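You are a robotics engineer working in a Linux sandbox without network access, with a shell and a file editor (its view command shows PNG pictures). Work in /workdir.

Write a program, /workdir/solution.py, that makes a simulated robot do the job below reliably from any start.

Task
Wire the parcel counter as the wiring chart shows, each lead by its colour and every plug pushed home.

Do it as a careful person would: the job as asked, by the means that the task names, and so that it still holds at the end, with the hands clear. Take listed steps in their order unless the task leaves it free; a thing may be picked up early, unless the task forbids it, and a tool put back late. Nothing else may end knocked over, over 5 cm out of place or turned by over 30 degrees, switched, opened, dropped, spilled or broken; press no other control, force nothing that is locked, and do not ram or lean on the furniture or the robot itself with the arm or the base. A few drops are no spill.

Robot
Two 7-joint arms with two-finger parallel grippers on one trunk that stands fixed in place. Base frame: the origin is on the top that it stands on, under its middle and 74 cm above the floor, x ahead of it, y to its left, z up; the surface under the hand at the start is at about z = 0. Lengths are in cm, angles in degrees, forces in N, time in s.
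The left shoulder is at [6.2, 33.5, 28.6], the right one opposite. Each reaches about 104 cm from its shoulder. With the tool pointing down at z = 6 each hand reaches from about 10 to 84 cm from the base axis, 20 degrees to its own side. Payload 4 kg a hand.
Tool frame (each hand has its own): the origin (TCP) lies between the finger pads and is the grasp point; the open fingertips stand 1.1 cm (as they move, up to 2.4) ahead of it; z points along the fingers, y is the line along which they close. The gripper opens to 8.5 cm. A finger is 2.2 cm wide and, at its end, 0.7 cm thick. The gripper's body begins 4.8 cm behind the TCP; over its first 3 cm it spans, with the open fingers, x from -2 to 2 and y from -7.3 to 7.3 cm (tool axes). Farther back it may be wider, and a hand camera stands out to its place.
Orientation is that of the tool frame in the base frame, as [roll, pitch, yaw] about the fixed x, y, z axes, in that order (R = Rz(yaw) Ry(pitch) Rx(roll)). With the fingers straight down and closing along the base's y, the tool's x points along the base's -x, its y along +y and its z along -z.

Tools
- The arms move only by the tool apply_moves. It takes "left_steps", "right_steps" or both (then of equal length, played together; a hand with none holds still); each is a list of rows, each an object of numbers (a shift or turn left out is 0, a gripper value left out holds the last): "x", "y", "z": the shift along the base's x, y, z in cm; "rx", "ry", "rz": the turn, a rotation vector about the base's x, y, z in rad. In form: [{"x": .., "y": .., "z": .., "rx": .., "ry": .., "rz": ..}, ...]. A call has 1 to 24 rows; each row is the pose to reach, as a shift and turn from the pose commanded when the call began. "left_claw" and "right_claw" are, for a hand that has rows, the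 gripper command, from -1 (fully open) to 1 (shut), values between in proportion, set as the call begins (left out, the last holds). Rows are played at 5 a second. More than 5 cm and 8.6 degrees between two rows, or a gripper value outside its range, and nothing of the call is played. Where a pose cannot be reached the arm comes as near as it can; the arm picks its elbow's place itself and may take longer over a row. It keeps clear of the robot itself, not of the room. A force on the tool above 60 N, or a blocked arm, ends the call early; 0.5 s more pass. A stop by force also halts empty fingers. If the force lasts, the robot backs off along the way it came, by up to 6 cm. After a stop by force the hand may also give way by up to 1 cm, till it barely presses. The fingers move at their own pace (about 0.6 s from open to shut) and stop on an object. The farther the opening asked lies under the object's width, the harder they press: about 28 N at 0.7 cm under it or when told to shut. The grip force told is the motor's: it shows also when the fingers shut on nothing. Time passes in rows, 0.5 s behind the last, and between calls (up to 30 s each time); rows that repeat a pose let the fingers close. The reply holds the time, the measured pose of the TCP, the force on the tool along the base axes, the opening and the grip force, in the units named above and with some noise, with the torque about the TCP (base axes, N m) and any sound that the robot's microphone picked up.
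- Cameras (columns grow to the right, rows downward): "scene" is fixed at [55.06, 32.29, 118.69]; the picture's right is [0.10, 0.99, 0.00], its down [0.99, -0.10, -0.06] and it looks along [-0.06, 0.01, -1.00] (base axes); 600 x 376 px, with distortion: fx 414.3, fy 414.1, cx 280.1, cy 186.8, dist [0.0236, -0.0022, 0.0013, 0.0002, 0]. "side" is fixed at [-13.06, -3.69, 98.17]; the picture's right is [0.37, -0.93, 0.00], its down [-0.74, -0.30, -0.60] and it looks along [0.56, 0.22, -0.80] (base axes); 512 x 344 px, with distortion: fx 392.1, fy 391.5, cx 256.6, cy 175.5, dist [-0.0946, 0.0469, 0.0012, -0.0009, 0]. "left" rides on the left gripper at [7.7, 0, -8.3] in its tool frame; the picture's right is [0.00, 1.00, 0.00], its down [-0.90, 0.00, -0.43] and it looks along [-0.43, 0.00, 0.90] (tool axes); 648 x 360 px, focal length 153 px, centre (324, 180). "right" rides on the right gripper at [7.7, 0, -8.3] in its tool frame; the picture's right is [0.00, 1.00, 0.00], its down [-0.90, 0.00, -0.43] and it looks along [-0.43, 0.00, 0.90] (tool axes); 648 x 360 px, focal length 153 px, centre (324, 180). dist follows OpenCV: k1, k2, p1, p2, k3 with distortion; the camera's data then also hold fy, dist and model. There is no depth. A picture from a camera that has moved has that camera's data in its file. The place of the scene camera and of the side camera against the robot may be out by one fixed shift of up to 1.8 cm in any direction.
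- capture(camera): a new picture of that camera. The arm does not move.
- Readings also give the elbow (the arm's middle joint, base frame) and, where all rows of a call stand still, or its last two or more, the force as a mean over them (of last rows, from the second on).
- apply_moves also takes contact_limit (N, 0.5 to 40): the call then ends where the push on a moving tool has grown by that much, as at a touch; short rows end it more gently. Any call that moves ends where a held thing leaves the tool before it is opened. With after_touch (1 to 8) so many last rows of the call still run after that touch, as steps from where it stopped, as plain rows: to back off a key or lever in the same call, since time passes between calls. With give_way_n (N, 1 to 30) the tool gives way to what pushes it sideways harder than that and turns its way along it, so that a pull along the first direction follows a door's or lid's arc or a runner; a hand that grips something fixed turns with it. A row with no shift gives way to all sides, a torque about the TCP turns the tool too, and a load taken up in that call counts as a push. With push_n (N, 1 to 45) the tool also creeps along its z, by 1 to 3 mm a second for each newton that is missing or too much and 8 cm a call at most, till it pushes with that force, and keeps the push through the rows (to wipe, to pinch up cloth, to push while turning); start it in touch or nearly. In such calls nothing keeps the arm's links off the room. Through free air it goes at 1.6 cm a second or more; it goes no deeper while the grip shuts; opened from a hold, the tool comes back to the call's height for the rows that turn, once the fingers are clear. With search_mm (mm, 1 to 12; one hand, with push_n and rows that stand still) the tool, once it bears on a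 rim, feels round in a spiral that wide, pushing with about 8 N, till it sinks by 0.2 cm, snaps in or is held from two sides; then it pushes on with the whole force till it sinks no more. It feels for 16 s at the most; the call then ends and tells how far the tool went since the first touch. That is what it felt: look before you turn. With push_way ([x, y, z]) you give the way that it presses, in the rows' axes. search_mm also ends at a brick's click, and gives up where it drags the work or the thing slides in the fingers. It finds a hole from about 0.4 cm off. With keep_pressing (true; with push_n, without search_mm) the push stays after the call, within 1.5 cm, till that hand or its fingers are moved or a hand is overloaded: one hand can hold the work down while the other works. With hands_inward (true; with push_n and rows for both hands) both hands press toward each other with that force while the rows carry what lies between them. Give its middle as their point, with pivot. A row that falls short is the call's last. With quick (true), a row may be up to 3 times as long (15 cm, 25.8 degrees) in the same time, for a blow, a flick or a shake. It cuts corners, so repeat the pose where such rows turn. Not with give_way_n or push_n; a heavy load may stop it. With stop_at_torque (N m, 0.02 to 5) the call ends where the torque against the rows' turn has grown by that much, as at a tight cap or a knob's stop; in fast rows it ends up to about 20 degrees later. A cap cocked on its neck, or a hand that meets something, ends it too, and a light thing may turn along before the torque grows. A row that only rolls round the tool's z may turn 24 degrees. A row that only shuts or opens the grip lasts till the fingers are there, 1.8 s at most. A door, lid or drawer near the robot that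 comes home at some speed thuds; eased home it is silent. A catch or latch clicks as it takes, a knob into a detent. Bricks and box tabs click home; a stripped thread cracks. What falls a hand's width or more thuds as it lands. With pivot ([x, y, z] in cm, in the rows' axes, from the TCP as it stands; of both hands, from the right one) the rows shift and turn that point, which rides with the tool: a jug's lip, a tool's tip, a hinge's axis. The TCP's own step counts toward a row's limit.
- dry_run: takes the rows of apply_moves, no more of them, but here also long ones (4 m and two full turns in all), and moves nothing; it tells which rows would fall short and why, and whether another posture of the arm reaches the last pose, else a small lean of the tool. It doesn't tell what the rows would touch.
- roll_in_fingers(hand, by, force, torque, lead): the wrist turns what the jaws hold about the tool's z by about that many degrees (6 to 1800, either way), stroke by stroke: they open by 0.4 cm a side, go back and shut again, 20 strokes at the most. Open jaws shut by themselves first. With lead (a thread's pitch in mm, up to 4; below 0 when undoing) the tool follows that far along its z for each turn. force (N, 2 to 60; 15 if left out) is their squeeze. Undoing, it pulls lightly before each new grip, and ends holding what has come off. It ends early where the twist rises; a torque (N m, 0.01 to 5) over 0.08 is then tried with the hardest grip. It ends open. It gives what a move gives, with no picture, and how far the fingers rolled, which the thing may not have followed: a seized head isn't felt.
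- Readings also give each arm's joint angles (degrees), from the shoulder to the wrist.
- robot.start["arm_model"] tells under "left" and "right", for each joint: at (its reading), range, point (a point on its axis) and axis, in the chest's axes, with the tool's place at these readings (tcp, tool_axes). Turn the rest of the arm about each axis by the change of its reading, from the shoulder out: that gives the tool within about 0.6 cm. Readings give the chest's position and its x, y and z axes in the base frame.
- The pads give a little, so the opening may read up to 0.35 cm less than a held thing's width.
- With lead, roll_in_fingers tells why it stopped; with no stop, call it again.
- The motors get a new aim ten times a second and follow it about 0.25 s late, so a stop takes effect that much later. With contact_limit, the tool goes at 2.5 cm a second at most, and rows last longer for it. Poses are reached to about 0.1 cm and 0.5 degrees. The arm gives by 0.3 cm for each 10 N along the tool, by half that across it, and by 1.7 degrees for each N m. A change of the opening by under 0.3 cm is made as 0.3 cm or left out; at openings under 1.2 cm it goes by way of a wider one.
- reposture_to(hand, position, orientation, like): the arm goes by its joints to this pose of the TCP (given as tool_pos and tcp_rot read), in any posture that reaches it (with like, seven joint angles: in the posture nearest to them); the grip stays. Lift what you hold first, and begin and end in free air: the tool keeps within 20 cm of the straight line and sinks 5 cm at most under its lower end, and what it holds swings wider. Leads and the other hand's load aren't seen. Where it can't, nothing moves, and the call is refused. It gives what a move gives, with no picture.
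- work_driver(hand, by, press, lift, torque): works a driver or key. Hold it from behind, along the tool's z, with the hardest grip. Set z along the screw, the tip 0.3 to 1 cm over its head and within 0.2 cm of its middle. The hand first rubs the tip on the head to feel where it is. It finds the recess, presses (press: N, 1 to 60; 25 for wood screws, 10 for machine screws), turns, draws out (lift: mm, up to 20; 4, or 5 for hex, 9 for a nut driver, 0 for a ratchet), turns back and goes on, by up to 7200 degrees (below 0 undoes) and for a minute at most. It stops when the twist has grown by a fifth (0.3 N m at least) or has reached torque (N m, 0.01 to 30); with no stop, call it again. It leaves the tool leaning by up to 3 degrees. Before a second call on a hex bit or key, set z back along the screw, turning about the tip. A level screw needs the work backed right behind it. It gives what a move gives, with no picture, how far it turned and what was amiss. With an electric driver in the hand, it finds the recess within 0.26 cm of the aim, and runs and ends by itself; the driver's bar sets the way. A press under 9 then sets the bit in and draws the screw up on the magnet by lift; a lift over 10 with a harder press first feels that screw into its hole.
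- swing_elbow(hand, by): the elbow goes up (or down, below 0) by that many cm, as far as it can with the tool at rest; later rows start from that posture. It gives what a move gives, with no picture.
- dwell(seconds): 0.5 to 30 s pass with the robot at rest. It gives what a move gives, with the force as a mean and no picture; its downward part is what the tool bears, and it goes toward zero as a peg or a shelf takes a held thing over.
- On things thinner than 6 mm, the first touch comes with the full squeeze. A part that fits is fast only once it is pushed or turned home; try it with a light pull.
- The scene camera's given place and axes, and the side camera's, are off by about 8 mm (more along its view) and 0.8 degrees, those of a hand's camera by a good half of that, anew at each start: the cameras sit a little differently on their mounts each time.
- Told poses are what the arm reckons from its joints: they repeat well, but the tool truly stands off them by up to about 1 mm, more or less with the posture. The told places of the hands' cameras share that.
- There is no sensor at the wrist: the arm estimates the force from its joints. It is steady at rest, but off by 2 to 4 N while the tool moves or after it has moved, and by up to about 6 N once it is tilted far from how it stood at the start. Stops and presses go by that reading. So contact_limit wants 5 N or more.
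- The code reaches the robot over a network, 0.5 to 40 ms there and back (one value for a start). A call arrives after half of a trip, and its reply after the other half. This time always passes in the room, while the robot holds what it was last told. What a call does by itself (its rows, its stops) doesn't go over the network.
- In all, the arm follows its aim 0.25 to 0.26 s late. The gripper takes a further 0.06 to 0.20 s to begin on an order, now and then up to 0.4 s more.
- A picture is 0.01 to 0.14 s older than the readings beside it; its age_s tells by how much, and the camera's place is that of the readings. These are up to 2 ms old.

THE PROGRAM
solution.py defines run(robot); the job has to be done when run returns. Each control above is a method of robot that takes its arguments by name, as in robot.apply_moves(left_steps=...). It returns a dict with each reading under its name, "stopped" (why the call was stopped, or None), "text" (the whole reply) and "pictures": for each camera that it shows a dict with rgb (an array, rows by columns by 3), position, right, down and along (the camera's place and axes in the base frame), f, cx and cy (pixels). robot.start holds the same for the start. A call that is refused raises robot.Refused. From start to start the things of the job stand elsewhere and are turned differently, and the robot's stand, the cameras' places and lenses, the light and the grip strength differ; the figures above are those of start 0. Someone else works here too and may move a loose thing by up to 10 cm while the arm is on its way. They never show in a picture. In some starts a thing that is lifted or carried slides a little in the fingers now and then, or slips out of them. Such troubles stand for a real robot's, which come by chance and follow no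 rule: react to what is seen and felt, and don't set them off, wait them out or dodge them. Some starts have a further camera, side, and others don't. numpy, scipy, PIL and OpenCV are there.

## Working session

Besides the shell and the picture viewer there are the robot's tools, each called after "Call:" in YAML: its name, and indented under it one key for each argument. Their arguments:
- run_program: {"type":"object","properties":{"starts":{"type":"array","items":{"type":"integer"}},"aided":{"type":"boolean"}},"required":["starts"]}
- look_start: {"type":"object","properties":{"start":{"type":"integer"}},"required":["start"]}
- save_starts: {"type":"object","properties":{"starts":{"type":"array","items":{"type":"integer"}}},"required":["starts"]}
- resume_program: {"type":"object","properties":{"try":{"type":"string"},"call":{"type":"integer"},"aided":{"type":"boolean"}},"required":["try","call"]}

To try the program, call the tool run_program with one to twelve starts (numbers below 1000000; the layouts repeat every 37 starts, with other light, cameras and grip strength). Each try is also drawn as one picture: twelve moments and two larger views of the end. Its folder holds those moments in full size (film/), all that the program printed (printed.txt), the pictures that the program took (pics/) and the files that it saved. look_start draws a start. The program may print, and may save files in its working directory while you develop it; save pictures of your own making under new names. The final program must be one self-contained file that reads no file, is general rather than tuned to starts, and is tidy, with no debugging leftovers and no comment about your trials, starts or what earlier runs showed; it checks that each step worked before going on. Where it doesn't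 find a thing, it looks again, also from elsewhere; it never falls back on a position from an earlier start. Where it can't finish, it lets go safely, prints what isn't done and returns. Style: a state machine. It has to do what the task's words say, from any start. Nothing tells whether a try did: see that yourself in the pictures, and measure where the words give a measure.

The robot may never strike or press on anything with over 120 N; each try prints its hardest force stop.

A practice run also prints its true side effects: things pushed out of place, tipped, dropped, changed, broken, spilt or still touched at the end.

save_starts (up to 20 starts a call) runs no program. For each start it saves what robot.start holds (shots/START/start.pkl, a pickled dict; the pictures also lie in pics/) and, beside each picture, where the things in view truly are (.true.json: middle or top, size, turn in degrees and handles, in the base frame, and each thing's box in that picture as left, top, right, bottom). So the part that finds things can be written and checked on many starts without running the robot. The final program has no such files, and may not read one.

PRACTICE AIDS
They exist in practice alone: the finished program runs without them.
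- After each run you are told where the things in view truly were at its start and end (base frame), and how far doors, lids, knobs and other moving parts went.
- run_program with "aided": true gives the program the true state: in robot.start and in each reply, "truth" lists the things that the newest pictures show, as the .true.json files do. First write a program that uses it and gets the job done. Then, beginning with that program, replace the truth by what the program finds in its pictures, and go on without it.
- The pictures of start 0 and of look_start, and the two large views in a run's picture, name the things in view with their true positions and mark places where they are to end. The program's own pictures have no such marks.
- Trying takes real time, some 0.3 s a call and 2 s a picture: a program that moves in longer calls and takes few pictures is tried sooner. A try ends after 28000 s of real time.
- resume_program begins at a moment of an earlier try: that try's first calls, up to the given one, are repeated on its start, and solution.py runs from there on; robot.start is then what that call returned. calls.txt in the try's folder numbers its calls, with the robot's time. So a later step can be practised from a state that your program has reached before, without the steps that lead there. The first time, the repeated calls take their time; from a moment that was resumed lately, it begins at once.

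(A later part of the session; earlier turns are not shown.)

```bash
cd /workdir && ls && wc -l src/* && cat src/1_base.py src/3_arm.py
```

```text
base_dev.py
cal2.py
cal6.pkl
core.py
ed.py
exp1.py
geo.py
head_dev.py
lg.py
m1.txt
m2.txt
mall.sh
mf.py
mk.sh
mock.py
mounts.pkl
mounts2.pkl
pfit.py
pics
plotlay.py
rowfind.py
runs
seq.py
sh.py
shots
sock.py
solution.py
src
start0
t1.py
t10.py
t11.py
t12.py
t13.py
t14.py
t15.py
t16.py
t2.py
t3.py
t4.py
t5.py
t6.py
t7.py
t8.py
t9.py
v
vw.py
  153 src/1_base.py
  433 src/2_vision.py
  309 src/3_arm.py
  520 src/4_job.py
   44 src/9_dev.py
 1459 total
"""Wire the parcel counter as its chart shows.

Lengths are in cm and angles in degrees. Unless said otherwise, poses are in the counter's frame:
its origin is on the desk under the middle of the terminal's front, x points into the devices,
y runs along the row toward the scale and z is up. A plug's frame has its origin in the middle of
the body's front face, with x along the nose.
"""
from collections import Counter, namedtuple
from itertools import product

import cv2
import numpy as np
from scipy.ndimage import map_coordinates
from scipy.optimize import least_squares
from scipy.spatial.transform import Rotation

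# ---------------------------------------------------------------- the shapes of the things

Kind = namedtuple("Kind", "width height nose hole round")
DATA = Kind(1.8, 1.2, 0.9, (1.25, 0.5), False)
POWER = Kind(1.3, 1.3, 1.0, (0.58, 0.58), True)
LAN = Kind(1.6, 1.4, 1.3, (1.22, 0.85), False)
BODY_LENGTH = 2.8
BOOT_LENGTH = 0.8
CABLE_LENGTH = 38.0

# The sockets in the order in which the chart draws them; the terminal's have a light rim.
Socket = namedtuple("Socket", "name y kind rimmed")
SOCKETS = (
    Socket("scale DATA", 31.0, DATA, False),
    Socket("printer POWER", 22.3, POWER, False),
    Socket("printer DATA", 16.7, DATA, False),
    Socket("terminal SCALE", 7.8, DATA, True),
    Socket("terminal POWER", 2.6, POWER, True),
    Socket("terminal PRINTER", -2.6, DATA, True),
    Socket("terminal LAN", -7.8, LAN, True),
    Socket("router LAN", -17.3, LAN, False),
    Socket("router WAN", -23.7, LAN, False),
    Socket("modem LAN", -34.0, LAN, False),
)
SOCKET_HEIGHT = 3.0

# Level patches (shade, height, x from, x to, y from, y to): the devices' tops, then bare desk.
DEVICES = (("white", 6, 0, 5, 29, 42), ("grey", 10, 0, 5, 14, 25), ("black", 6, 1, 13, -10, 10),
           ("white", 6, 1, 10, -27, -14), ("grey", 6, 1, 9, -39, -31))
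BARE_DESK = (("wood", 0, -16, -2, 0, 42), ("wood", 0, -16, -2, -42, 0), ("wood", 0, 0, 12, -52, -44),
             ("wood", 0, 0, 12, 48, 56), ("wood", 0, 17, 23, -40, -14))

# Chromaticities (see chroma) in a picture that is balanced so that the desk has the colour WOOD.
WOOD = np.array([130.0, 96.0, 52.0])
LEAD_TINTS = {"yellow": (0.113, 0.367), "red": (0.42, 0.26), "green": (-0.31, 0.09),
              "blue": (-0.136, -0.286), "orange": (0.31, 0.375)}
TINTS = {**LEAD_TINTS, "wood": (0.117, 0.21), "plain": (0.04, 0.04)}

FULL_GAP = 8.5
FINGERTIP = 2.41      # how far the tips of the nearly shut fingers stand ahead of the TCP
PAD_HALF = 1.1        # half a finger's width
JAW_PLAY = 0.9        # how much wider than a plug the fingers open around it
PUSH_FORCE = 30.0
ARM_STIFFNESS = 18.0  # N for each cm that the tool lags behind its aim in a level push
HOME_WITHIN = 0.45    # how far out of its socket a plug that is home may seem to be
CARRY_HEIGHT = 5.5    # of a plug's axis: clear of the plugs that are already in
STAND_OFF = 1.3       # between nose and socket, where the camera sees both

# Ways to hold a plug for pushing it in, the best first: where along it the pads' middle is, and their tilt.
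GRIPS = ((-1.6, 8), (-1.6, 16), (-1.9, 4), (-1.7, 0), (-2.3, 0), (-1.6, 24), (-2.1, -4), (-1.7, 30), (-1.7, 36))


class Trouble(Exception):
    """A step did not go as it should."""


# ---------------------------------------------------------------- geometry

class Pose:
    """A place p with axes R."""

    def __init__(self, p=(0, 0, 0), R=np.eye(3)):
        self.p, self.R = np.array(p, float), np.array(R, float)

    def __mul__(self, other):
        return Pose(self.apply(other.p), self.R @ other.R)

    def apply(self, points):
        return np.asarray(points, float) @ self.R.T + self.p

    def inverse(self):
        return Pose(-self.R.T @ self.p, self.R.T)

    def moved(self, x=0.0, y=0.0, z=0.0):
        return Pose(self.p + (x, y, z), self.R)

    def raised_to(self, z):
        return self.moved(z=max(z - self.p[2], 0.0))

    def way_to(self, other):
        """The shift and the rotation vector (rad) that lead to the other pose."""
        return other.p - self.p, Rotation.from_matrix(other.R @ self.R.T).as_rotvec()

    @property
    def heading(self):
        """Where a plug's nose points, or a tool's camera looks, seen from above."""
        return np.degrees(np.arctan2(-self.R[0, 1], self.R[1, 1]))


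def turned(axes, angles):
    return Rotation.from_euler(axes, angles, degrees=True).as_matrix()


def level(x, y, z, heading=0.0):
    return Pose((x, y, z), turned("z", heading))


def tool_at(x, y, z, heading=0.0, tilt=0.0, roll=0.0):
    """The tool pointing down, its fingers tilted toward the heading and rolled about it."""
    return Pose((x, y, z), turned("ZXY", (heading, roll, 180 - tilt)))


def small_pose(numbers):
    """The pose of a shift and a rotation vector."""
    return Pose(numbers[:3], Rotation.from_rotvec(numbers[3:6]).as_matrix())


def steps_along(poses, stride=4.0, turn=7.0):
    """Evenly spaced poses from the first pose (left out) through all the others."""
    steps = []
    for a, b in zip(poses, poses[1:]):
        shift, rotation = a.way_to(b)
        count = int(max(np.linalg.norm(shift) / stride, np.degrees(np.linalg.norm(rotation)) / turn)) + 1
        steps += [Pose(a.p + shift * part, Rotation.from_rotvec(rotation * part).as_matrix() @ a.R)
                  for part in np.arange(1, count + 1) / count]
    return steps


def lattice(xs, ys, zs):
    """The points of a grid; an axis given as a single number is dropped."""
    axes = [np.asarray(values, float) for values in (xs, ys, zs)]
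    points = np.stack(np.meshgrid(*axes, indexing="ij"), -1)
    return points.reshape([len(axis) for axis in axes if axis.ndim] + [3])


def ramp(value, zero, one):
    return np.clip((value - zero) / (one - zero), 0, 1)


def seat_of(socket):
    """The pose of a plug that is home in this socket."""
    return level(0, socket.y, SOCKET_HEIGHT)


CAMERA_MOUNT = Pose((7.7, 0, -8.3), turned("zy", (90, -25.48)))


# ---------------------------------------------------------------- the arms

Plan = namedtuple("Plan", "ease option approach postures")
EASY = 0.6            # a plan with this much room to every limit is taken without looking further
WRIST = (0, 0, -31)   # the middle of the wrist, in the tool's frame
TRUNK = np.vstack([np.linspace((5, 0, 5), (-18, 0, 76), 12), lattice(-11, (-6, 0, 6), 83)])    # in the base frame

# Corners of the nearly shut gripper and of its camera, in the tool's frame.
HAND = np.vstack([lattice((-x, x), (-y, y), z).reshape(-1, 3) for x, y, z in (
    (1.1, 2.1, 2.4), (1.1, 2.7, 0), (1.4, 3.2, -2), (2, 5, -4.5), (2, 6, -6), (2.6, 6.5, -8), (3.8, 4, -10))]
    + [lattice((6, 10), (-2.3, 2.3), (-7.5, -10)).reshape(-1, 3)])


def hand_is_clear(pose):
    """Whether the hand keeps off the devices at this pose."""
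    x, y, z = pose.apply(HAND).T
    return not any(np.any((y > y0 - 2) & (y < y1 + 2) & ((x > -0.15) & (z < top + 0.8) | (x > 4) & (z < 19)))
                   for _, top, _, _, y0, y1 in DEVICES)


def route(start, goal):
    """Waypoints from one pose to another that pass over the leads and keep off the devices."""
    shift, rotation = start.way_to(goal)
    near = np.linalg.norm(shift[:2]) < 4 and np.linalg.norm(rotation) < 0.6
    for height in (0, 9, 15, 23)[0 if near else 1:]:
        way = [start.raised_to(height), goal.raised_to(height), goal]
        if all(map(hand_is_clear, steps_along(way[:2], 2))):
            break
    return [pose for pose, before in zip(way[:2], (start, goal)) if pose.p[2] > before.p[2] + 0.3] + [goal]


class Arm:
    """One arm with its gripper and camera: what it reads, where it can go, and moving it there."""

    def __init__(self, cell, side):
        self.cell, self.side = cell, side
        self.model = {key: np.array(value, float) for key, value in cell.robot.start["arm_model"][side].items()}
        self.mount = CAMERA_MOUNT
        self.calibrated = False
        self.chance = np.random.default_rng(0)
        self.aim = self.base_pose    # the pose last commanded, from which a call's rows count

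    # readings

    def read(self, name):
        return np.array(self.cell.readings[f"{self.side}_{name}"], float)

    @property
    def base_pose(self):
        return Pose(self.read("tool_pos"), turned("xyz", self.read("tcp_rot")))

    @property
    def pose(self):
        return self.cell.counter.inverse() * self.base_pose

    @property
    def gap(self):
        return float(self.read("finger_gap"))

    @property
    def holds_something(self):
        return self.gap > 0.9

    @property
    def posture(self):
        return self.read("joint angles")[None]

    @property
    def shoulder(self):
        return self.forward(self.posture)[0][0, 1]

    @property
    def other(self):
        return next(arm for arm in self.cell.arms if arm is not self)

    def look(self):
        picture = self.cell.robot.capture(camera=self.side)["pictures"][self.side]
        tool = Pose(self.pose.p, self.cell.counter.R.T @ told_camera(picture).R @ CAMERA_MOUNT.R.T)
        return View(picture, tool * self.mount, tool, self.gap)

    # kinematics, for many postures at once

    def forward(self, postures):
        """Points on the joints' axes with the TCP as the last, the joints' axes and the tool's axes."""
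        start = self.cell.robot.start
        chest = self.cell.counter.inverse() * Pose(start["chest position"], np.transpose(start["chest axes"]))
        axes_now, origin = np.tile(chest.R, (len(postures), 1, 1)), chest.p
        points, axes = [], []
        turns = np.radians(postures - self.model["at"]).T
        for point, axis, turn in zip(self.model["point"], self.model["axis"], turns):
            points.append(axes_now @ point + origin)
            axes.append(axes_now @ axis)
            axes_now = axes_now @ Rotation.from_rotvec(np.outer(turn, axis)).as_matrix()
            origin = points[-1] - axes_now @ point
        points.append(axes_now @ self.model["tcp"] + origin)
        return np.stack(points, 1), np.stack(axes, 1), axes_now @ self.model["tool_axes"].T

    def solve(self, postures, pose, rounds):
        """The postures that the least joint motion leads to at this pose, and whether they reach it."""
        for _ in range(rounds):
            points, axes, tool_axes = self.forward(postures)
            effect = np.concatenate([np.cross(axes, points[:, -1:] - points[:, :-1]) / 30, axes], 2)
            turn = Rotation.from_matrix(pose.R @ tool_axes.transpose(0, 2, 1)).as_rotvec()
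            miss = np.hstack([(pose.p - points[:, -1]) / 30, turn])
            normal = effect.transpose(0, 2, 1) @ effect + 1e-4 * np.eye(6)
            change = np.degrees(effect @ np.linalg.solve(normal, miss[..., None]))[..., 0]
            postures = postures + change / np.maximum(np.abs(change).max(1, keepdims=True) / 25, 1)
        return postures, np.linalg.norm(miss, axis=1) < 0.01

    def limbs(self, postures):
        """Points along the upper arm, the forearm and the hand."""
        joints = self.forward(postures)[0][:, [1, 3, 5, 7]]
        return np.concatenate([joints[:, :-1] + part * np.diff(joints, axis=1) for part in (0.25, 0.5, 0.75, 1)], 1)

    def ease(self, postures, obstacles):
        """How much room each posture has to its nearest limit: 0 is none, 1 is ample."""
        low, high = self.model["range"].T
        limbs = self.limbs(postures)
        x, y, z = np.moveaxis(limbs, 2, 0)
        trunk, other_arm = (np.linalg.norm(limbs[:, :, None] - points, axis=3).min((1, 2)) for points in obstacles)
        side_wall = max(self.shoulder[1] + 3, 52)
        rooms = [(np.minimum(postures - low, high - postures) / (20, 15, 20, 6, 20, 10, 20)).min(1),
                 (postures[:, 3] - 8) / 20,                         # a nearly straight elbow
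                 0.5 + np.abs(postures[:, 5]) / 30,                 # a nearly straight wrist
                 (z[:, -3] - 22) / 15,                              # a low elbow
                 (side_wall - y.max(1)) / 4,
                 (side_wall - 4 - y[:, -1]) / 4,                    # the hand is wider than the arm
                 (np.where(z > 46, 29, 18) - x).min(1) / 4,         # the chart and the wall behind it
                 np.max([-9 - x, y + 40, 62 - z], 0).min(1) / 4,    # the shelves
                 (trunk - 8) / 4,
                 (other_arm - 14.5) / 4]
        return np.minimum(np.min(rooms, 0), 1)

    def obstacles(self):
        """Points on the trunk and points on the other arm."""
        return self.cell.counter.inverse().apply(TRUNK), self.other.limbs(self.other.posture)[0]

    def follow(self, postures, poses):
        """The postures after going through these poses, and the least ease on the way."""
        obstacles = self.obstacles()
        first = self.ease(postures, obstacles)
        least = np.ones(len(postures))
        for count, pose in enumerate(steps_along(poses, 5, 10)):
            postures, reached = self.solve(postures, pose, 3)
            ease = np.where(reached, self.ease(postures, obstacles), -9)
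            getting_out = (ease > first) & (count < 3)
            least = np.where(getting_out, least, np.minimum(least, ease))
            if least.max() <= 0:
                break
        return postures, np.minimum(least, ease)

    # planning

    def within_reach(self, poses):
        shoulder = self.shoulder
        return all(24 < np.linalg.norm(pose.apply(WRIST) - shoulder) < 73.2 for pose in poses)

    def free_air_near(self, pose):
        """High poses near this one, at which the arm can change its posture."""
        shoulder, other_arm = self.shoulder[:2], self.obstacles()[1][:, :2]
        for y in np.linspace(pose.p[1], 0, 8):
            out = np.array([min(pose.p[0], -6), y]) - shoulder
            out *= np.clip(np.linalg.norm(out), 34, 55) / np.linalg.norm(out)
            if np.linalg.norm(other_arm - shoulder - out, axis=1).min() > 22:
                break
        return [tool_at(*(shoulder + out), 28, pose.heading + turn) for turn in (0, 40, -40)] + [pose.raised_to(28)]

    def plan_straight(self, option, poses):
        way = route(self.pose, poses[0])
        ease = self.follow(self.posture, [self.pose] + way + poses[1:])[1][0]
        if ease > 0 and "fall short" in self.cell.ask("dry_run", **self.rows(way + poses[1:]))["text"]:
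            ease = 0
        return Plan(ease, option, way, ())

    def plan_with_new_posture(self, option, poses):
        places = self.free_air_near(self.pose)
        here = next((pose for pose in places if self.plan_straight(0, [pose]).ease > 0.1), places[0])
        there = self.free_air_near(poses[0])[0]
        start = self.follow(self.posture, [self.pose] + route(self.pose, here))[0]
        start = np.clip(self.solve(start, here, 10)[0], *self.model["range"].T)
        seeds = self.chance.uniform(*self.model["range"].T, (400, 7))
        postures, reached = self.solve(seeds, there, 30)
        obstacles = self.obstacles()
        postures = (postures + 180) % 360 - 180
        postures = postures[reached & (self.ease(postures, obstacles) > 0.3)]
        way = route(there, poses[0])
        if not len(postures):
            return Plan(-1, option, way, ())
        eases = self.follow(postures, [there] + way + poses[1:])[1]
        for part in np.linspace(0.1, 1, 19):
            passing = start + part * (postures - start)
            height = self.forward(passing)[0][:, -1, 2]
            eases = np.min([eases, 2 * self.ease(passing, obstacles), (height - 20) / 3], 0)
        elbow_height = self.forward(postures)[0][:, 3, 2]
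        variety = self.chance.uniform(0, 0.1 * min(self.cell.setbacks, 4), len(postures))
        best = np.argmax(eases + elbow_height / 100 - np.abs(postures - start).sum(1) / 3000 + variety)
        return Plan(eases[best], option, way, (here, postures[best]))

    def plan(self, options):
        """A plan for the first of these lists of poses that the arm follows easily, or the easiest."""
        usable = [(index, poses) for index, poses in enumerate(options) if self.within_reach(poses)]
        plans = []
        for planner, count in ((self.plan_straight, 16), (self.plan_with_new_posture, 5)):
            for index, poses in usable[:count]:
                plans.append(planner(index, poses))
                if plans[-1].ease >= EASY:
                    return plans[-1]
        best = max(plans, key=lambda plan: plan.ease - 0.15 * bool(plan.postures), default=None)
        return best if best and best.ease > 0.05 else None

    # moving

    def begin(self, plan, gap=None):
        """Go to the first pose of the planned option."""
        if plan.postures:
            here, goal = plan.postures
            self.move(*route(self.pose, here))
            start = self.posture[0]
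            for posture in np.linspace(start, goal, int(np.abs(goal - start).max() / 60) + 2)[1:]:
                points, _, tool_axes = self.forward(posture[None])
                pose = self.cell.counter * Pose(points[0, -1], tool_axes[0])
                self.cell.call("reposture_to", hand=self.side, position=pose.p.tolist(), like=posture.tolist(),
                               orientation=Rotation.from_matrix(pose.R).as_euler("xyz", degrees=True).tolist())
                self.aim = self.base_pose if self.cell.readings["stopped"] else pose
                self.cell.expect_no_stop()
        self.move(*plan.approach, gap=gap, rest=1)

    def visit(self, poses, gap=None):
        """Go to the first of these poses that the arm can take; tells whether there was one."""
        plan = self.plan([[pose] for pose in poses])
        if plan:
            self.begin(plan, gap)
        return bool(plan)

    def rows(self, steps):
        """These poses as the rows of a call."""
        shifts = [np.ravel(self.aim.way_to(self.cell.counter * step)).tolist() for step in steps]
        return {f"{self.side}_steps": [dict(zip(("x", "y", "z", "rx", "ry", "rz"), shift)) for shift in shifts]}

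    def play(self, steps, gap=None, **options):
        """One call with these poses as its rows."""
        if gap is not None:
            options[f"{self.side}_claw"] = float(np.clip(1 - 2 * gap / FULL_GAP, -1, 1))
        reply = self.cell.call("apply_moves", **self.rows(steps), **options)
        cut_short = reply["stopped"] or "search_mm" in options or "out of reach" in reply["text"]
        self.aim = self.base_pose if cut_short else self.cell.counter * steps[-1]

    def distance_to(self, pose):
        """How far the tool is from this pose; a degree counts as 0.15 cm."""
        shift, rotation = self.pose.way_to(pose)
        return max(np.linalg.norm(shift), 0.15 * np.degrees(np.linalg.norm(rotation)))

    def move(self, *poses, gap=None, stride=4.0, rest=0, **options):
        """Go through these poses in free air, and take out what is left to the last of them."""
        steps = steps_along((self.pose,) + poses, stride) + [poses[-1]] * rest
        for first in range(0, len(steps), 20):
            self.play(steps[first:first + 20], gap, **options)
            self.cell.expect_no_stop()
        if self.distance_to(poses[-1]) > 0.14:
            self.aim = self.base_pose
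            if self.distance_to(poses[-1]) > 1.5:
                raise Trouble(f"the {self.side} arm fell short of its goal")
            self.play(steps_along([self.pose, poses[-1], poses[-1]]), **options)
            self.cell.expect_no_stop()

    def set_gap(self, gap):
        self.play([self.pose] * 4, gap)

    def park(self):
        """Take the hand up and out to its own side, if it is over the work."""
        x, y, _ = self.pose.p
        if x > 22 or abs(y) > 55:
            return
        shoulder = self.shoulder
        outward = np.sign(shoulder[1] - self.other.shoulder[1])
        wrist_turn = self.pose.heading - np.degrees(np.arctan2(y - shoulder[1], x - shoulder[0]))
        self.visit([tool_at(*level(*shoulder, outward * swing).apply((29, 0, 0))[:2], 42, outward * swing + wrist_turn)
                    for swing in (45, 30, 15, 0, -15, -30)])


class Cell:
    """The robot, its latest readings and where the counter stands in its base frame."""

    def __init__(self, robot):
        self.robot = robot
        self.readings = robot.start
        self.counter = Pose()
        self.setbacks = 0
        self.popped = False    # whether a plug has been heard to come out
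        self.arms = [Arm(self, "left"), Arm(self, "right")]

    def ask(self, name, **arguments):
        try:
            return getattr(self.robot, name)(**arguments)
        except self.robot.Refused as refusal:
            raise Trouble(f"{name} was refused: {refusal}") from refusal

    def call(self, name, **arguments):
        self.readings = self.ask(name, **arguments)
        self.popped |= self.heard("pop")
        return self.readings

    def expect_no_stop(self):
        if self.readings["stopped"]:
            raise Trouble(self.readings["stopped"])

    def heard(self, *sounds):
        return any(line.startswith("heard") and sound in line
                   for line in self.readings["text"].splitlines() for sound in sounds)
```

```bash
cd /workdir && cat src/4_job.py
```

```text
# ---------------------------------------------------------------- handling a plug

def grip_pose(plug_pose, along, tilt, floor):
    """The tool's pose with the pads' middle so far along a plug and their lowest edge at floor."""
    tool = tool_at(0, 0, 0, plug_pose.heading, tilt)
    height = floor - tool.apply(lattice((-PAD_HALF, PAD_HALF), 0, FINGERTIP))[:, 2].min()
    aim = plug_pose.apply((along, 0, 0))
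    ahead = (aim[2] - height) / tool.R[2, 2]
    return tool.moved(*(aim - ahead * tool.R[:, 2]))


def hold_of(tool, plug_pose):
    """A plug's pose in the tool's frame once the fingers have centred it and squared it up."""
    seen = tool.inverse() * plug_pose
    return Pose(seen.p * (1, 0, 1), turned("y", np.degrees(np.arctan2(-seen.R[2, 0], seen.R[0, 0]))))


def clearly_apart(view, one, other, across):
    """Whether two poses of a held plug differ by more than the view could be mistaken."""
    middles = [pose.apply((-BODY_LENGTH / 2, 0, 0)) - view.camera.p for pose in (one, other)]
    depths = np.linalg.norm(middles, axis=1)
    return (np.linalg.norm(np.cross(*middles)) / depths[0] > across or abs(depths[0] - depths[1]) > 0.8
            or np.degrees(np.linalg.norm(one.way_to(other)[1])) > 9)


def carry_path(start, goal, turn_side):
    """The poses of a plug from where it lies to its goal; a half turn goes by turn_side."""
    heading = (start.heading - 45 * turn_side + 180) % 360 - 180 + 45 * turn_side
    lifted = start.raised_to(CARRY_HEIGHT)
    drawn_back = lifted.moved(x=min(-6 - lifted.p[0], 0))
    above = goal.moved(x=min(-4 - goal.p[0], 0)).raised_to(CARRY_HEIGHT)
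    halfway = level(*(drawn_back.p + above.p) / 2, heading / 2)
    return [lifted, drawn_back, halfway.moved(x=-abs(heading) / 45), above, goal]


def rake_path(plug, spot, tilt, turn):
    """The tool's poses for coming down beyond a plug and drawing it over the desk toward a spot."""
    way = (spot - centre_of(plug))[:2]
    frame = level(*centre_of(plug), np.degrees(np.arctan2(-way[1], -way[0])))
    corners = plug.pose.apply(np.vstack([body_corners(plug.kind), (plug.kind.nose, 0, 0)]))
    beyond = frame.inverse().apply(corners)[:, 0].max() + 1.7 + tilt / 60
    start = grip_pose(frame * level(beyond, 0, 0, turn), 0, tilt, 0.3)
    return [start.moved(z=4), start, start.moved(*-frame.R[:, 0] * min(np.linalg.norm(way) + 1, 12))]


def cable_course(end, other_end):
    """Roughly how a lead's cable runs, seen from above, with its plugs at these poses."""
    t = np.linspace(0, 1, 80)[:, None]
    for bulge in range(2, 40, 2):
        a, b = (pose.apply(lattice(-BODY_LENGTH - BOOT_LENGTH - np.array([0, bulge]), 0, 0))[:, :2]
                for pose in (end, other_end))
        course = (1 - t) ** 3 * a[0] + 3 * t * (1 - t) ** 2 * a[1] + 3 * t ** 2 * (1 - t) * b[1] + t ** 3 * b[0]
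        if np.linalg.norm(np.diff(course, axis=0), axis=1).sum() > CABLE_LENGTH:
            break
    return np.vstack([end.p[:2], course])


def burial(course, plug):
    """How badly a cable on this course would be in the way of gripping a plug, from 0 to 1."""
    return ramp(np.linalg.norm(course - centre_of(plug)[:2], axis=1).min(), 5.5, 1.5) ** 2


def calibration_poses(y, size):
    """Poses that show one part of the desk with the wrist turned about each of its axes."""
    return [tool_at(x, y + size * aside, z, *(size * np.array(angles))) for x, aside, z, *angles in (
        (-6, 0, 18, 0, 0, 0), (-8, 8, 18, -40, 0, 0), (-6, 3, 21, -10, 0, 22), (-3, 0, 19, 0, 28, 0),
        (-6, -3, 21, 10, 0, -22), (-8, -8, 18, 40, 0, 0), (-12, 0, 18, 0, -15, 0), (-7, 5, 24, 25, 10, 0),
        (-7, -5, 15, -25, 10, 0))]


# ---------------------------------------------------------------- the job

TRIES_PER_SOCKET = 14
MOST_SETBACKS = 50


class Job:
    """The state machine: each state is a method that returns the next state, or None at the end."""

    def __init__(self, robot):
        self.cell = Cell(robot)
        self.arm = self.cell.arms[0]
        self.surveyed = False
        self.wiring = {}            # socket: the colour that the chart gives it
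        self.snapped = set()        # sockets into which a plug has been pushed all the way
        self.filled = set()         # of those, the ones whose plug was then seen home
        self.unchecked = set()      # sockets that have to be looked at before going on
        self.audited = True         # whether all were looked at since a lead was last handled
        self.tries = Counter()      # by socket or by the name of a step
        self.socket = None          # the socket in work,
        self.plug = None            # the plug that is meant for it,
        self.views = []             # and the views that showed this plug, the widest first
        self.stroke = []            # the tool's poses for gripping or raking the plug
        self.after_grip = None      # the state that follows a good grip
        self.spot = None            # where to lay the plug if it has to be gripped afresh
        self.hold = None            # the held plug's pose in the tool's frame
        self.hold_seen = None       # and how the camera saw that pose
        self.seat = None            # the plug's pose when home, as seen from close by

    def run(self):
        state = self.locate_counter
        while state:
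            try:
                state = state()
            except Trouble as trouble:
                print(f"{state.__name__}: {trouble}")
                self.cell.setbacks += 1
                given_up = self.cell.setbacks > MOST_SETBACKS
                state = None if state == self.finish else self.finish if given_up else self.recover
        missing = [socket.name for socket in SOCKETS if socket not in self.filled]
        print("Not done, no plug is home in: " + ", ".join(missing) if missing else "Every plug is home.")

    def attempt(self, step):
        """Count an attempt at a step; tells how many came before."""
        self.tries[step] += 1
        return self.tries[step] - 1

    def mate_of(self, socket):
        """The socket at the other end of the same lead."""
        return next(other for other in SOCKETS if other != socket and self.wiring[other] == self.wiring[socket])

    def arm_for(self, *ys):
        """The arm that best reaches these places along the row."""
        def strain(arm):
            x, y, _ = arm.shoulder
            behind_the_row = 100 * (x > -15)
            return max(np.hypot(x + 8, y - place) for place in ys) + behind_the_row - 6 * (arm is self.arm)
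        return min(self.cell.arms, key=strain)

    def use(self, arm):
        """Work with this arm from now on; tells whether its camera is calibrated."""
        if arm is not self.arm:
            self.arm.park()
            self.arm = arm
        return arm.calibrated

    def next_step(self):
        if not self.arm.calibrated:
            return self.calibrate_camera
        if not self.surveyed:
            return self.survey_sockets
        if not self.wiring:
            return self.read_chart
        if self.cell.popped:
            self.unchecked |= self.filled
            self.cell.popped = False
        if self.unchecked:
            self.socket = min(self.unchecked, key=lambda socket: abs(socket.y - self.arm.pose.p[1]))
            near = abs(self.socket.y - self.arm.pose.p[1]) < 2
            return self.check_socket if near or self.use(self.arm_for(self.socket.y)) else self.next_step
        return self.choose_plug

    # getting to know the place

    def locate_counter(self):
        pictures = list(self.cell.robot.start["pictures"].values())
        for turn in (40, -80, 0):
            counter = find_counter([View(picture, told_camera(picture)) for picture in pictures])
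            if counter:
                self.cell.counter = counter
                self.arm = self.arm_for(SOCKETS[-1].y)
                self.arm.other.park()
                return self.next_step
            for arm in self.cell.arms:
                arm.play(steps_along([arm.pose, arm.pose * level(0, 0, 0, turn)]), contact_limit=10)
            pictures += [self.cell.robot.capture(camera=name)["pictures"][name] for name in ("scene", "left", "right")]
        print("The counter was not found.")
        return None

    def calibrate_camera(self):
        """Find how this hand's camera truly sits, from views of the desk with the wrist turned."""
        attempt = self.attempt(("calibrate", self.arm.side))
        x, y, _ = self.arm.shoulder
        places = sorted(range(-24, 25, 6), key=lambda place: abs(np.hypot(x + 6, y - place) - 46) + abs(place) / 9)
        choices = [(place, size) for size in (1, 0.7) for place in places[attempt:attempt + 3]]
        plan = self.arm.plan([calibration_poses(*choice) for choice in choices])
        if attempt > 3 or not plan:
            print(f"The {self.arm.side} camera could not be calibrated.")
            return self.finish
        self.arm.begin(plan, FULL_GAP)
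        views = []
        for pose in calibration_poses(*choices[plan.option]):
            self.arm.move(pose, rest=2)
            views.append(self.arm.look())
        error = mount_error(views, choices[plan.option][0])
        if error:
            self.arm.mount, self.arm.calibrated = self.arm.mount * error, True
        return self.next_step

    def survey_sockets(self):
        """Look along the devices' fronts and fix the counter's pose by its sockets."""
        attempt = self.attempt("survey")
        views = []
        for y in np.arange(-26, 27, 10.4) + 2.5 * attempt:
            poses = [tool_at(-7, y, 9 + attempt, 0, tilt) for tilt in (28, 18, 8)]
            if np.linalg.norm((poses[0].p - self.arm.shoulder)[:2]) < 68 and self.arm.visit(poses, FULL_GAP):
                views.append(self.arm.look())
        error = counter_error(views) if views else None
        if error:
            self.cell.counter, self.surveyed = self.cell.counter * error, True
        elif attempt >= 2:
            print("The sockets were not found.")
            return self.finish
        return self.next_step

    def read_chart(self):
        own_side = np.sign(self.arm.shoulder[1])
        for x, y, z in ((9, 4, 36), (12, 0, 32), (6, 10, 32), (12, -4, 38)):
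            if self.arm.visit([tool_at(x, own_side * y, z, 0, tilt) for tilt in (45, 35)], FULL_GAP):
                self.wiring = chart_colours(self.arm.look())
                if self.wiring:
                    return self.next_step
        print("The chart could not be read.")
        return self.finish

    # picking a plug

    def choose_plug(self):
        """Look over the desk and pick the plug that is best taken next."""
        wanted = [socket for socket in SOCKETS if socket not in self.filled and self.tries[socket] < TRIES_PER_SOCKET]
        if not wanted:
            return self.audit
        y = min(wanted[-1].y + 12, np.mean([wanted[-1].y, self.mate_of(wanted[-1]).y]) + 6)
        if not self.use(self.arm_for(y)):
            return self.next_step
        for count, (x, aside, z) in enumerate(((-8, 0, 20), (-8, 14, 20), (-8, -14, 20), (-16, 0, 28), (-5, 0, 14))):
            poses = [tool_at(x, np.clip(y + aside, -28, 28) * part, z, 0, tilt)
                     for part in (1, 0.7, 0.4) for tilt in (0, 15)]
            if self.arm.visit(poses, 3):
                self.views = [self.arm.look()]
                choices = self.price_plugs(wanted, whole_leads=count < 3)
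                if choices:
                    _, self.plug, self.socket = min(choices, key=lambda choice: choice[0])
                    ready = self.use(self.arm_for(self.plug.pose.p[1], self.socket.y))
                    return self.inspect_plug if ready else self.next_step
        print(f"No loose {self.wiring[wanted[-1]]} plug was found for {wanted[-1].name}.")
        self.tries[wanted[-1]] += TRIES_PER_SOCKET // 3
        self.unchecked |= {wanted[-1], self.mate_of(wanted[-1])}
        return self.next_step

    def price_plugs(self, wanted, whole_leads):
        """(cost, plug, socket) for the loose plugs in view; dear are those whose cable would bury a plug."""
        leads = {}
        for colour in dict.fromkeys(self.wiring[socket] for socket in wanted):
            free = [socket for socket in SOCKETS if self.wiring[socket] == colour and socket not in self.filled]
            leads[colour] = (loose_plugs(self.views[0], colour, free[0].kind, self.filled)[:len(free)], free)
        choices = []
        for colour, (plugs, free) in leads.items():
            if len(plugs) == 2:
                leftward = sum(plug.pose.R[:, 1] for plug in plugs) + (0, 1, 0)
                plugs.sort(key=lambda plug: -centre_of(plug) @ leftward)
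            elif plugs and len(free) == 2:
                free = [] if whole_leads else sorted(free, key=lambda socket: abs(socket.y - plugs[0].pose.p[1]))
            strangers = [plug for name, (group, _) in leads.items() if name != colour for plug in group]
            for plug, socket in zip(plugs, free):
                twins = [twin for twin in plugs if twin is not plug]
                course = cable_course(seat_of(socket), twins[0].pose if twins else seat_of(self.mate_of(socket)))
                buried = [burial(course, other) for other in strangers] + [burial(course[:55], twin) for twin in twins]
                cost = 6 * sum(buried) + min(self.tries[socket], 4) / 2 - plug.pose.p[0] / 12 + socket.y / 15
                if socket in wanted:
                    choices.append((cost, plug, socket))
        return choices

    def inspect_plug(self):
        """Look at the chosen plug from close by."""
        plug = self.plug
        self.attempt(self.socket)
        x, y, _ = centre_of(plug)
        poses = [tool_at(min(x, -4), y, 0, heading, tilt, roll) * Pose((0, 0, -back))
                 for heading in (plug.pose.heading, 0) for roll in (0, 15, -15, 30, -30)
                 for tilt in (0, 15, -12, 30) for back in (8, 13)]
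        if not self.arm.visit([pose for pose in poses if hand_is_clear(pose)], plug.kind.width + JAW_PLAY):
            raise Trouble(f"the {plug.colour} plug is out of reach")
        self.views.append(self.arm.look())
        for seen in loose_plugs(self.views[-1], plug.colour, plug.kind, self.filled):
            if np.linalg.norm(centre_of(seen) - centre_of(plug)) < 1.5:
                self.plug = seen
                return self.plan_grip
        print(f"The {plug.colour} plug is no longer where it was seen.")
        return self.choose_plug

    def plan_grip(self):
        """Find a grip that takes the plug to its socket, or else a way to get it to a better place."""
        plug = self.plug
        anywhere = (-1.6, -2.4, -0.8, -3.1, 0.0)
        cables = cable_heights(self.views, plug, {*dict(GRIPS), *anywhere})
        floors = {along: 0.45 if height else 0.2 for along, height in cables.items()}
        crowded, failures = cables[anywhere[0]] > 0, self.tries["grip", self.socket]
        if crowded and not self.attempt(("put off", self.socket)):
            self.tries[self.socket] += 2
            return self.choose_plug
        spots = self.free_spots(nearby=crowded)
        self.spot = level(*spots[0]).moved(x=BODY_LENGTH / 2)
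        grips = [grip_pose(plug.pose, along, tilt, floors[along]) for along, tilt in GRIPS if cables[along] < 0.8]
        if failures < 2 and self.go_to_grip(grips, self.path_to_socket, self.carry_plug):
            return self.grip_plug
        grips = [grip_pose(plug.pose, along, tilt, floors[along])
                 for along in sorted(anywhere, key=lambda along: min(np.ceil(cables[along]), 2))
                 for tilt in (0, 15, -15, 30, -30)]
        if failures < 3 and self.go_to_grip(grips, self.path_to_desk, self.shift_plug):
            return self.grip_plug
        self.tries["grip", self.socket] = 0
        if self.go_over([rake_path(plug, spot, tilt, turn) for spot in spots[self.tries["rake"] % 5 * 6:][:40:2]
                         for tilt in (0, 15, 26, 35) for turn in (0, 20, -20)]):
            return self.rake_plug
        raise Trouble(f"no way was found to take the {plug.colour} plug")

    def free_spots(self, nearby):
        """Places on bare desk for the plug, near itself or near its socket; the best first."""
        view, middle, cell = self.views[0], centre_of(self.plug), 0.25
        target = middle if nearby else np.array([-9, self.socket.y, 0])
        grid = lattice(np.arange(-28, -2, cell), target[1] + np.arange(-20, 20, cell), middle[2])
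        taken = (view.rectify(cv2.dilate(view.any_lead(), None), grid) > 0.4) | (view.rectify(view.unhidden(), grid) < 1)
        from_plug = np.linalg.norm(grid - middle, axis=2)
        bare = np.pad(~taken | (from_plug < 2), 1).astype(np.uint8)
        room = cell * cv2.distanceTransform(bare, cv2.DIST_L2, 5)[1:-1, 1:-1]
        reach = np.linalg.norm((grid - self.arm.shoulder)[..., :2], axis=2)
        tether = np.linalg.norm(grid - seat_of(self.mate_of(self.socket)).p, axis=2)
        excess = np.maximum([reach - 68, 28 - reach, tether - 27, grid[..., 0] + 7, 3 - from_plug], 0).sum(0)
        merit = np.minimum(room, 3.5) - np.linalg.norm(grid - target, axis=2) / (5 if nearby else 10) - excess
        return grid[::4, ::4].reshape(-1, 3)[np.argsort(-merit[::4, ::4].ravel())]

    def path_to_socket(self, start):
        seat = seat_of(self.socket)
        return self.path_to(start, seat.moved(x=-self.socket.kind.nose - STAND_OFF)) + [seat]

    def path_to_desk(self, start):
        return self.path_to(start, self.spot)

    def path_to(self, start, goal):
        return carry_path(start, goal, np.sign(self.socket.y - self.mate_of(self.socket).y))

    def go_to_grip(self, grips, path_from, then):
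        """Go over the first of these grips with which the plug can follow its path; tells if there is one."""
        self.after_grip = then
        holds = [hold_of(grip, self.plug.pose) for grip in grips]
        return self.go_over([[grip.moved(z=4), grip] + [pose * hold.inverse() for pose in path_from(grip * hold)]
                             for grip, hold in zip(grips, holds)])

    def go_over(self, strokes):
        """Go to where the first stroke that the arm can follow begins; tells whether there is one."""
        strokes = [stroke for stroke in strokes if all(map(hand_is_clear, stroke))]
        plan = self.arm.plan(strokes)
        if plan:
            self.stroke, self.audited = strokes[plan.option], False
            self.arm.begin(plan)
        return bool(plan)

    def rake_plug(self):
        """Draw the plug over the desk to where it can be gripped."""
        self.attempt("rake")
        self.arm.set_gap(0.8)
        self.arm.move(self.stroke[1], stride=0.5, contact_limit=9)
        self.arm.move(self.stroke[2], stride=0.7, contact_limit=9)
        self.arm.move(self.stroke[2].moved(z=5), stride=1.5)
        self.tries["rake"] = 0
        return self.next_step

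    def grip_plug(self):
        plug = self.plug
        self.attempt(("grip", self.socket))
        self.arm.move(self.stroke[1], stride=0.5, contact_limit=9)
        self.arm.set_gap(0)
        if not self.arm.holds_something:
            raise Trouble(f"the fingers missed the {plug.colour} plug")
        self.hold = hold_of(self.arm.pose, plug.pose)
        if self.after_grip != self.shift_plug:
            view = self.arm.look()
            seen = fit_plug(view, plug.colour, plug.kind, view.tool * self.hold, IN_HAND)
            too_wide = self.arm.gap - plug.kind.width
            if seen.fit < 0.5 or not -0.12 < too_wide < (0.6 if plug.kind.round else 0.12):
                raise Trouble(f"the {plug.colour} plug sits badly in the fingers (opening {self.arm.gap} cm)")
            self.hold_seen = view.tool.inverse() * seen.pose
            if clearly_apart(view, view.tool * self.hold, seen.pose, 0.3):
                self.hold = hold_of(view.tool, seen.pose)
        self.tries["grip", self.socket] = self.tries["push"] = 0
        return self.after_grip

    def take_along(self, poses, stride=2.0, **options):
        """Move the held plug through these poses of its own."""
        self.arm.move(*[pose * self.hold.inverse() for pose in poses], stride=stride, **options)
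        if not self.arm.holds_something:
            raise Trouble("the plug slipped out of the fingers")

    def shift_plug(self):
        """Take the held plug to where it can be gripped properly."""
        self.unchecked.discard(self.socket)
        self.take_along(self.path_to_desk(self.arm.pose * self.hold)[:-1])
        return self.lay_down

    def lay_down(self):
        """Lower the held plug to the desk."""
        tool = self.arm.pose
        lowest = min(tool.apply(HAND)[:, 2].min(), (tool * self.hold).apply(body_corners(self.plug.kind))[:, 2].min())
        self.hold = None
        self.arm.play(steps_along([tool, tool.moved(z=min(0.15 - lowest, 0))], 0.6)[:24], contact_limit=6)
        return self.let_go

    def let_go(self):
        self.hold = None
        self.arm.set_gap(self.socket.kind.width + JAW_PLAY)
        self.arm.move(self.arm.pose.moved(z=2), self.arm.pose.moved(z=5.5), stride=1.5, rest=1)
        return self.next_step

    # plugging it in

    def carry_plug(self):
        self.take_along(self.path_to_socket(self.arm.pose * self.hold)[:-1], rest=1)
        return self.aim_plug

    def aim_plug(self):
        """See how the plug now sits in the fingers and where exactly the socket is, and line them up."""
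        plug, socket, view = self.plug, self.socket, self.arm.look()
        expected = view.tool * self.hold_seen
        seen = fit_plug(view, plug.colour, plug.kind, expected, IN_HAND)
        if seen.fit < 0.5:
            return self.shift_plug
        if clearly_apart(view, expected, seen.pose, 0.12):
            slide = expected.inverse() * seen.pose
            self.hold, self.hold_seen = self.hold * slide, self.hold_seen * slide
        point, score = SocketMatch(view, socket, 0.8).best_near(seat_of(socket).p, 0.5)
        self.seat = seat_of(socket)
        if score > 0.5:
            self.seat = self.seat.moved(y=point[1] - socket.y)
            self.hold = self.hold.moved(y=(view.tool.inverse() * seen.pose).p[1] - self.hold.p[1])
        if not hand_is_clear(self.seat.moved(x=-0.1) * self.hold.inverse()):
            return self.shift_plug
        self.unchecked.add(socket)
        self.take_along([self.seat.moved(x=-plug.kind.nose - 0.5)], 0.4)
        return self.push_plug

    def push_plug(self):
        """Push straight in, harder each time; if that has failed, let the tool feel for the socket."""
        if self.attempt("push") == 0:
            home = self.seat * self.hold.inverse()
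            aims = [self.arm.pose] + [home.moved(x=depth) for depth in (0.7, 1.3, 1.9)]
            for start, end in zip(aims, aims[1:]):
                force_left = float(PUSH_FORCE - ARM_STIFFNESS * max(start.p[0] - self.arm.pose.p[0], 0))
                if force_left < 5:
                    break
                self.arm.play(steps_along([start, end], 0.2), contact_limit=force_left)
                if self.cell.heard("snap", "click") or self.cell.readings["stopped"] or not self.arm.holds_something:
                    break
        else:
            self.arm.play([self.arm.pose] * 4, push_n=PUSH_FORCE, search_mm=4,
                          push_way=self.cell.counter.R[:, 0].tolist())
        if self.cell.heard("snap", "click"):
            self.snapped.add(self.socket)
            return self.let_go
        print(f"No snap at {self.socket.name}.")
        entered = (self.arm.pose * self.hold).p[0] > 0.5 - self.plug.kind.nose
        return self.let_go if entered or not self.arm.holds_something else self.draw_back

    def draw_back(self):
        """Draw a plug that has not found its socket back, to try again."""
        front = self.seat.moved(x=-self.plug.kind.nose - STAND_OFF) * self.hold.inverse()
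        self.arm.play([self.arm.pose] * 2)
        self.arm.play(steps_along([self.arm.pose, front], 0.25) + [front], contact_limit=10)
        if self.cell.readings["stopped"] or not self.arm.holds_something:
            return self.let_go
        return self.aim_plug if self.tries["push"] < 2 else self.shift_plug

    def check_socket(self):
        """See whether the socket has its plug, and whether that is home."""
        socket, self.plug = self.socket, None
        self.filled.discard(socket)
        pushed_enough = socket in self.snapped or self.tries["push again", socket] >= 3
        for x, z in ((-1.5, 10.5), (-4, 9)):
            poses = [tool_at(x - tilt / 20, socket.y, z, 0, tilt) for tilt in (8, 0, 20, 36)]
            there = np.linalg.norm(self.arm.pose.p - poses[0].p) < 2
            if there or self.arm.visit(poses, socket.kind.width + JAW_PLAY):
                self.plug = plug_in_socket(self.arm.look(), self.wiring[socket], socket) or self.plug
                if self.plug and pushed_enough and self.plug.pose.p[0] > -HOME_WITHIN:
                    self.filled.add(socket)
                    break
        self.unchecked.discard(socket)
        if socket in self.filled:
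            return self.next_step
        print(f"The plug of {socket.name} is not home.")
        self.snapped.discard(socket)
        if not self.plug:
            self.tries["push again", socket] = 0
        return self.grip_in_socket if self.plug and self.attempt(socket) < TRIES_PER_SOCKET else self.next_step

    def grip_in_socket(self):
        """Go to take hold of a plug that hangs in its socket, to push it home."""
        self.attempt(("push again", self.socket))
        self.unchecked.add(self.socket)
        self.seat = seat_of(self.socket)
        self.spot = level(-7, self.socket.y, self.plug.kind.height / 2)
        grips = [grip_pose(self.plug.pose, along, tilt, SOCKET_HEIGHT - 0.8) for along, tilt in GRIPS]
        if not self.go_to_grip(grips, lambda start: [self.seat], self.push_plug):
            raise Trouble(f"no grip was found for the plug in {self.socket.name}")
        return self.grip_plug

    # ending, well or not

    def audit(self):
        """With all leads laid, see once more that each plug is still home."""
        if self.audited:
            return self.finish
        self.unchecked, self.audited = set(self.filled), True
        return self.next_step

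    def recover(self):
        """After trouble: put down what is held, get clear and go on."""
        if self.hold and self.arm.holds_something:
            return self.lay_down
        return self.let_go if self.hold or self.socket and self.arm.pose.p[2] < 7 else self.next_step

    def finish(self):
        if self.hold:
            self.lay_down()
            self.let_go()
        self.arm.visit([self.arm.pose.moved(x=-3).raised_to(18)] + self.arm.free_air_near(self.arm.pose))
        return None


def run(robot):
    Job(robot).run()
```

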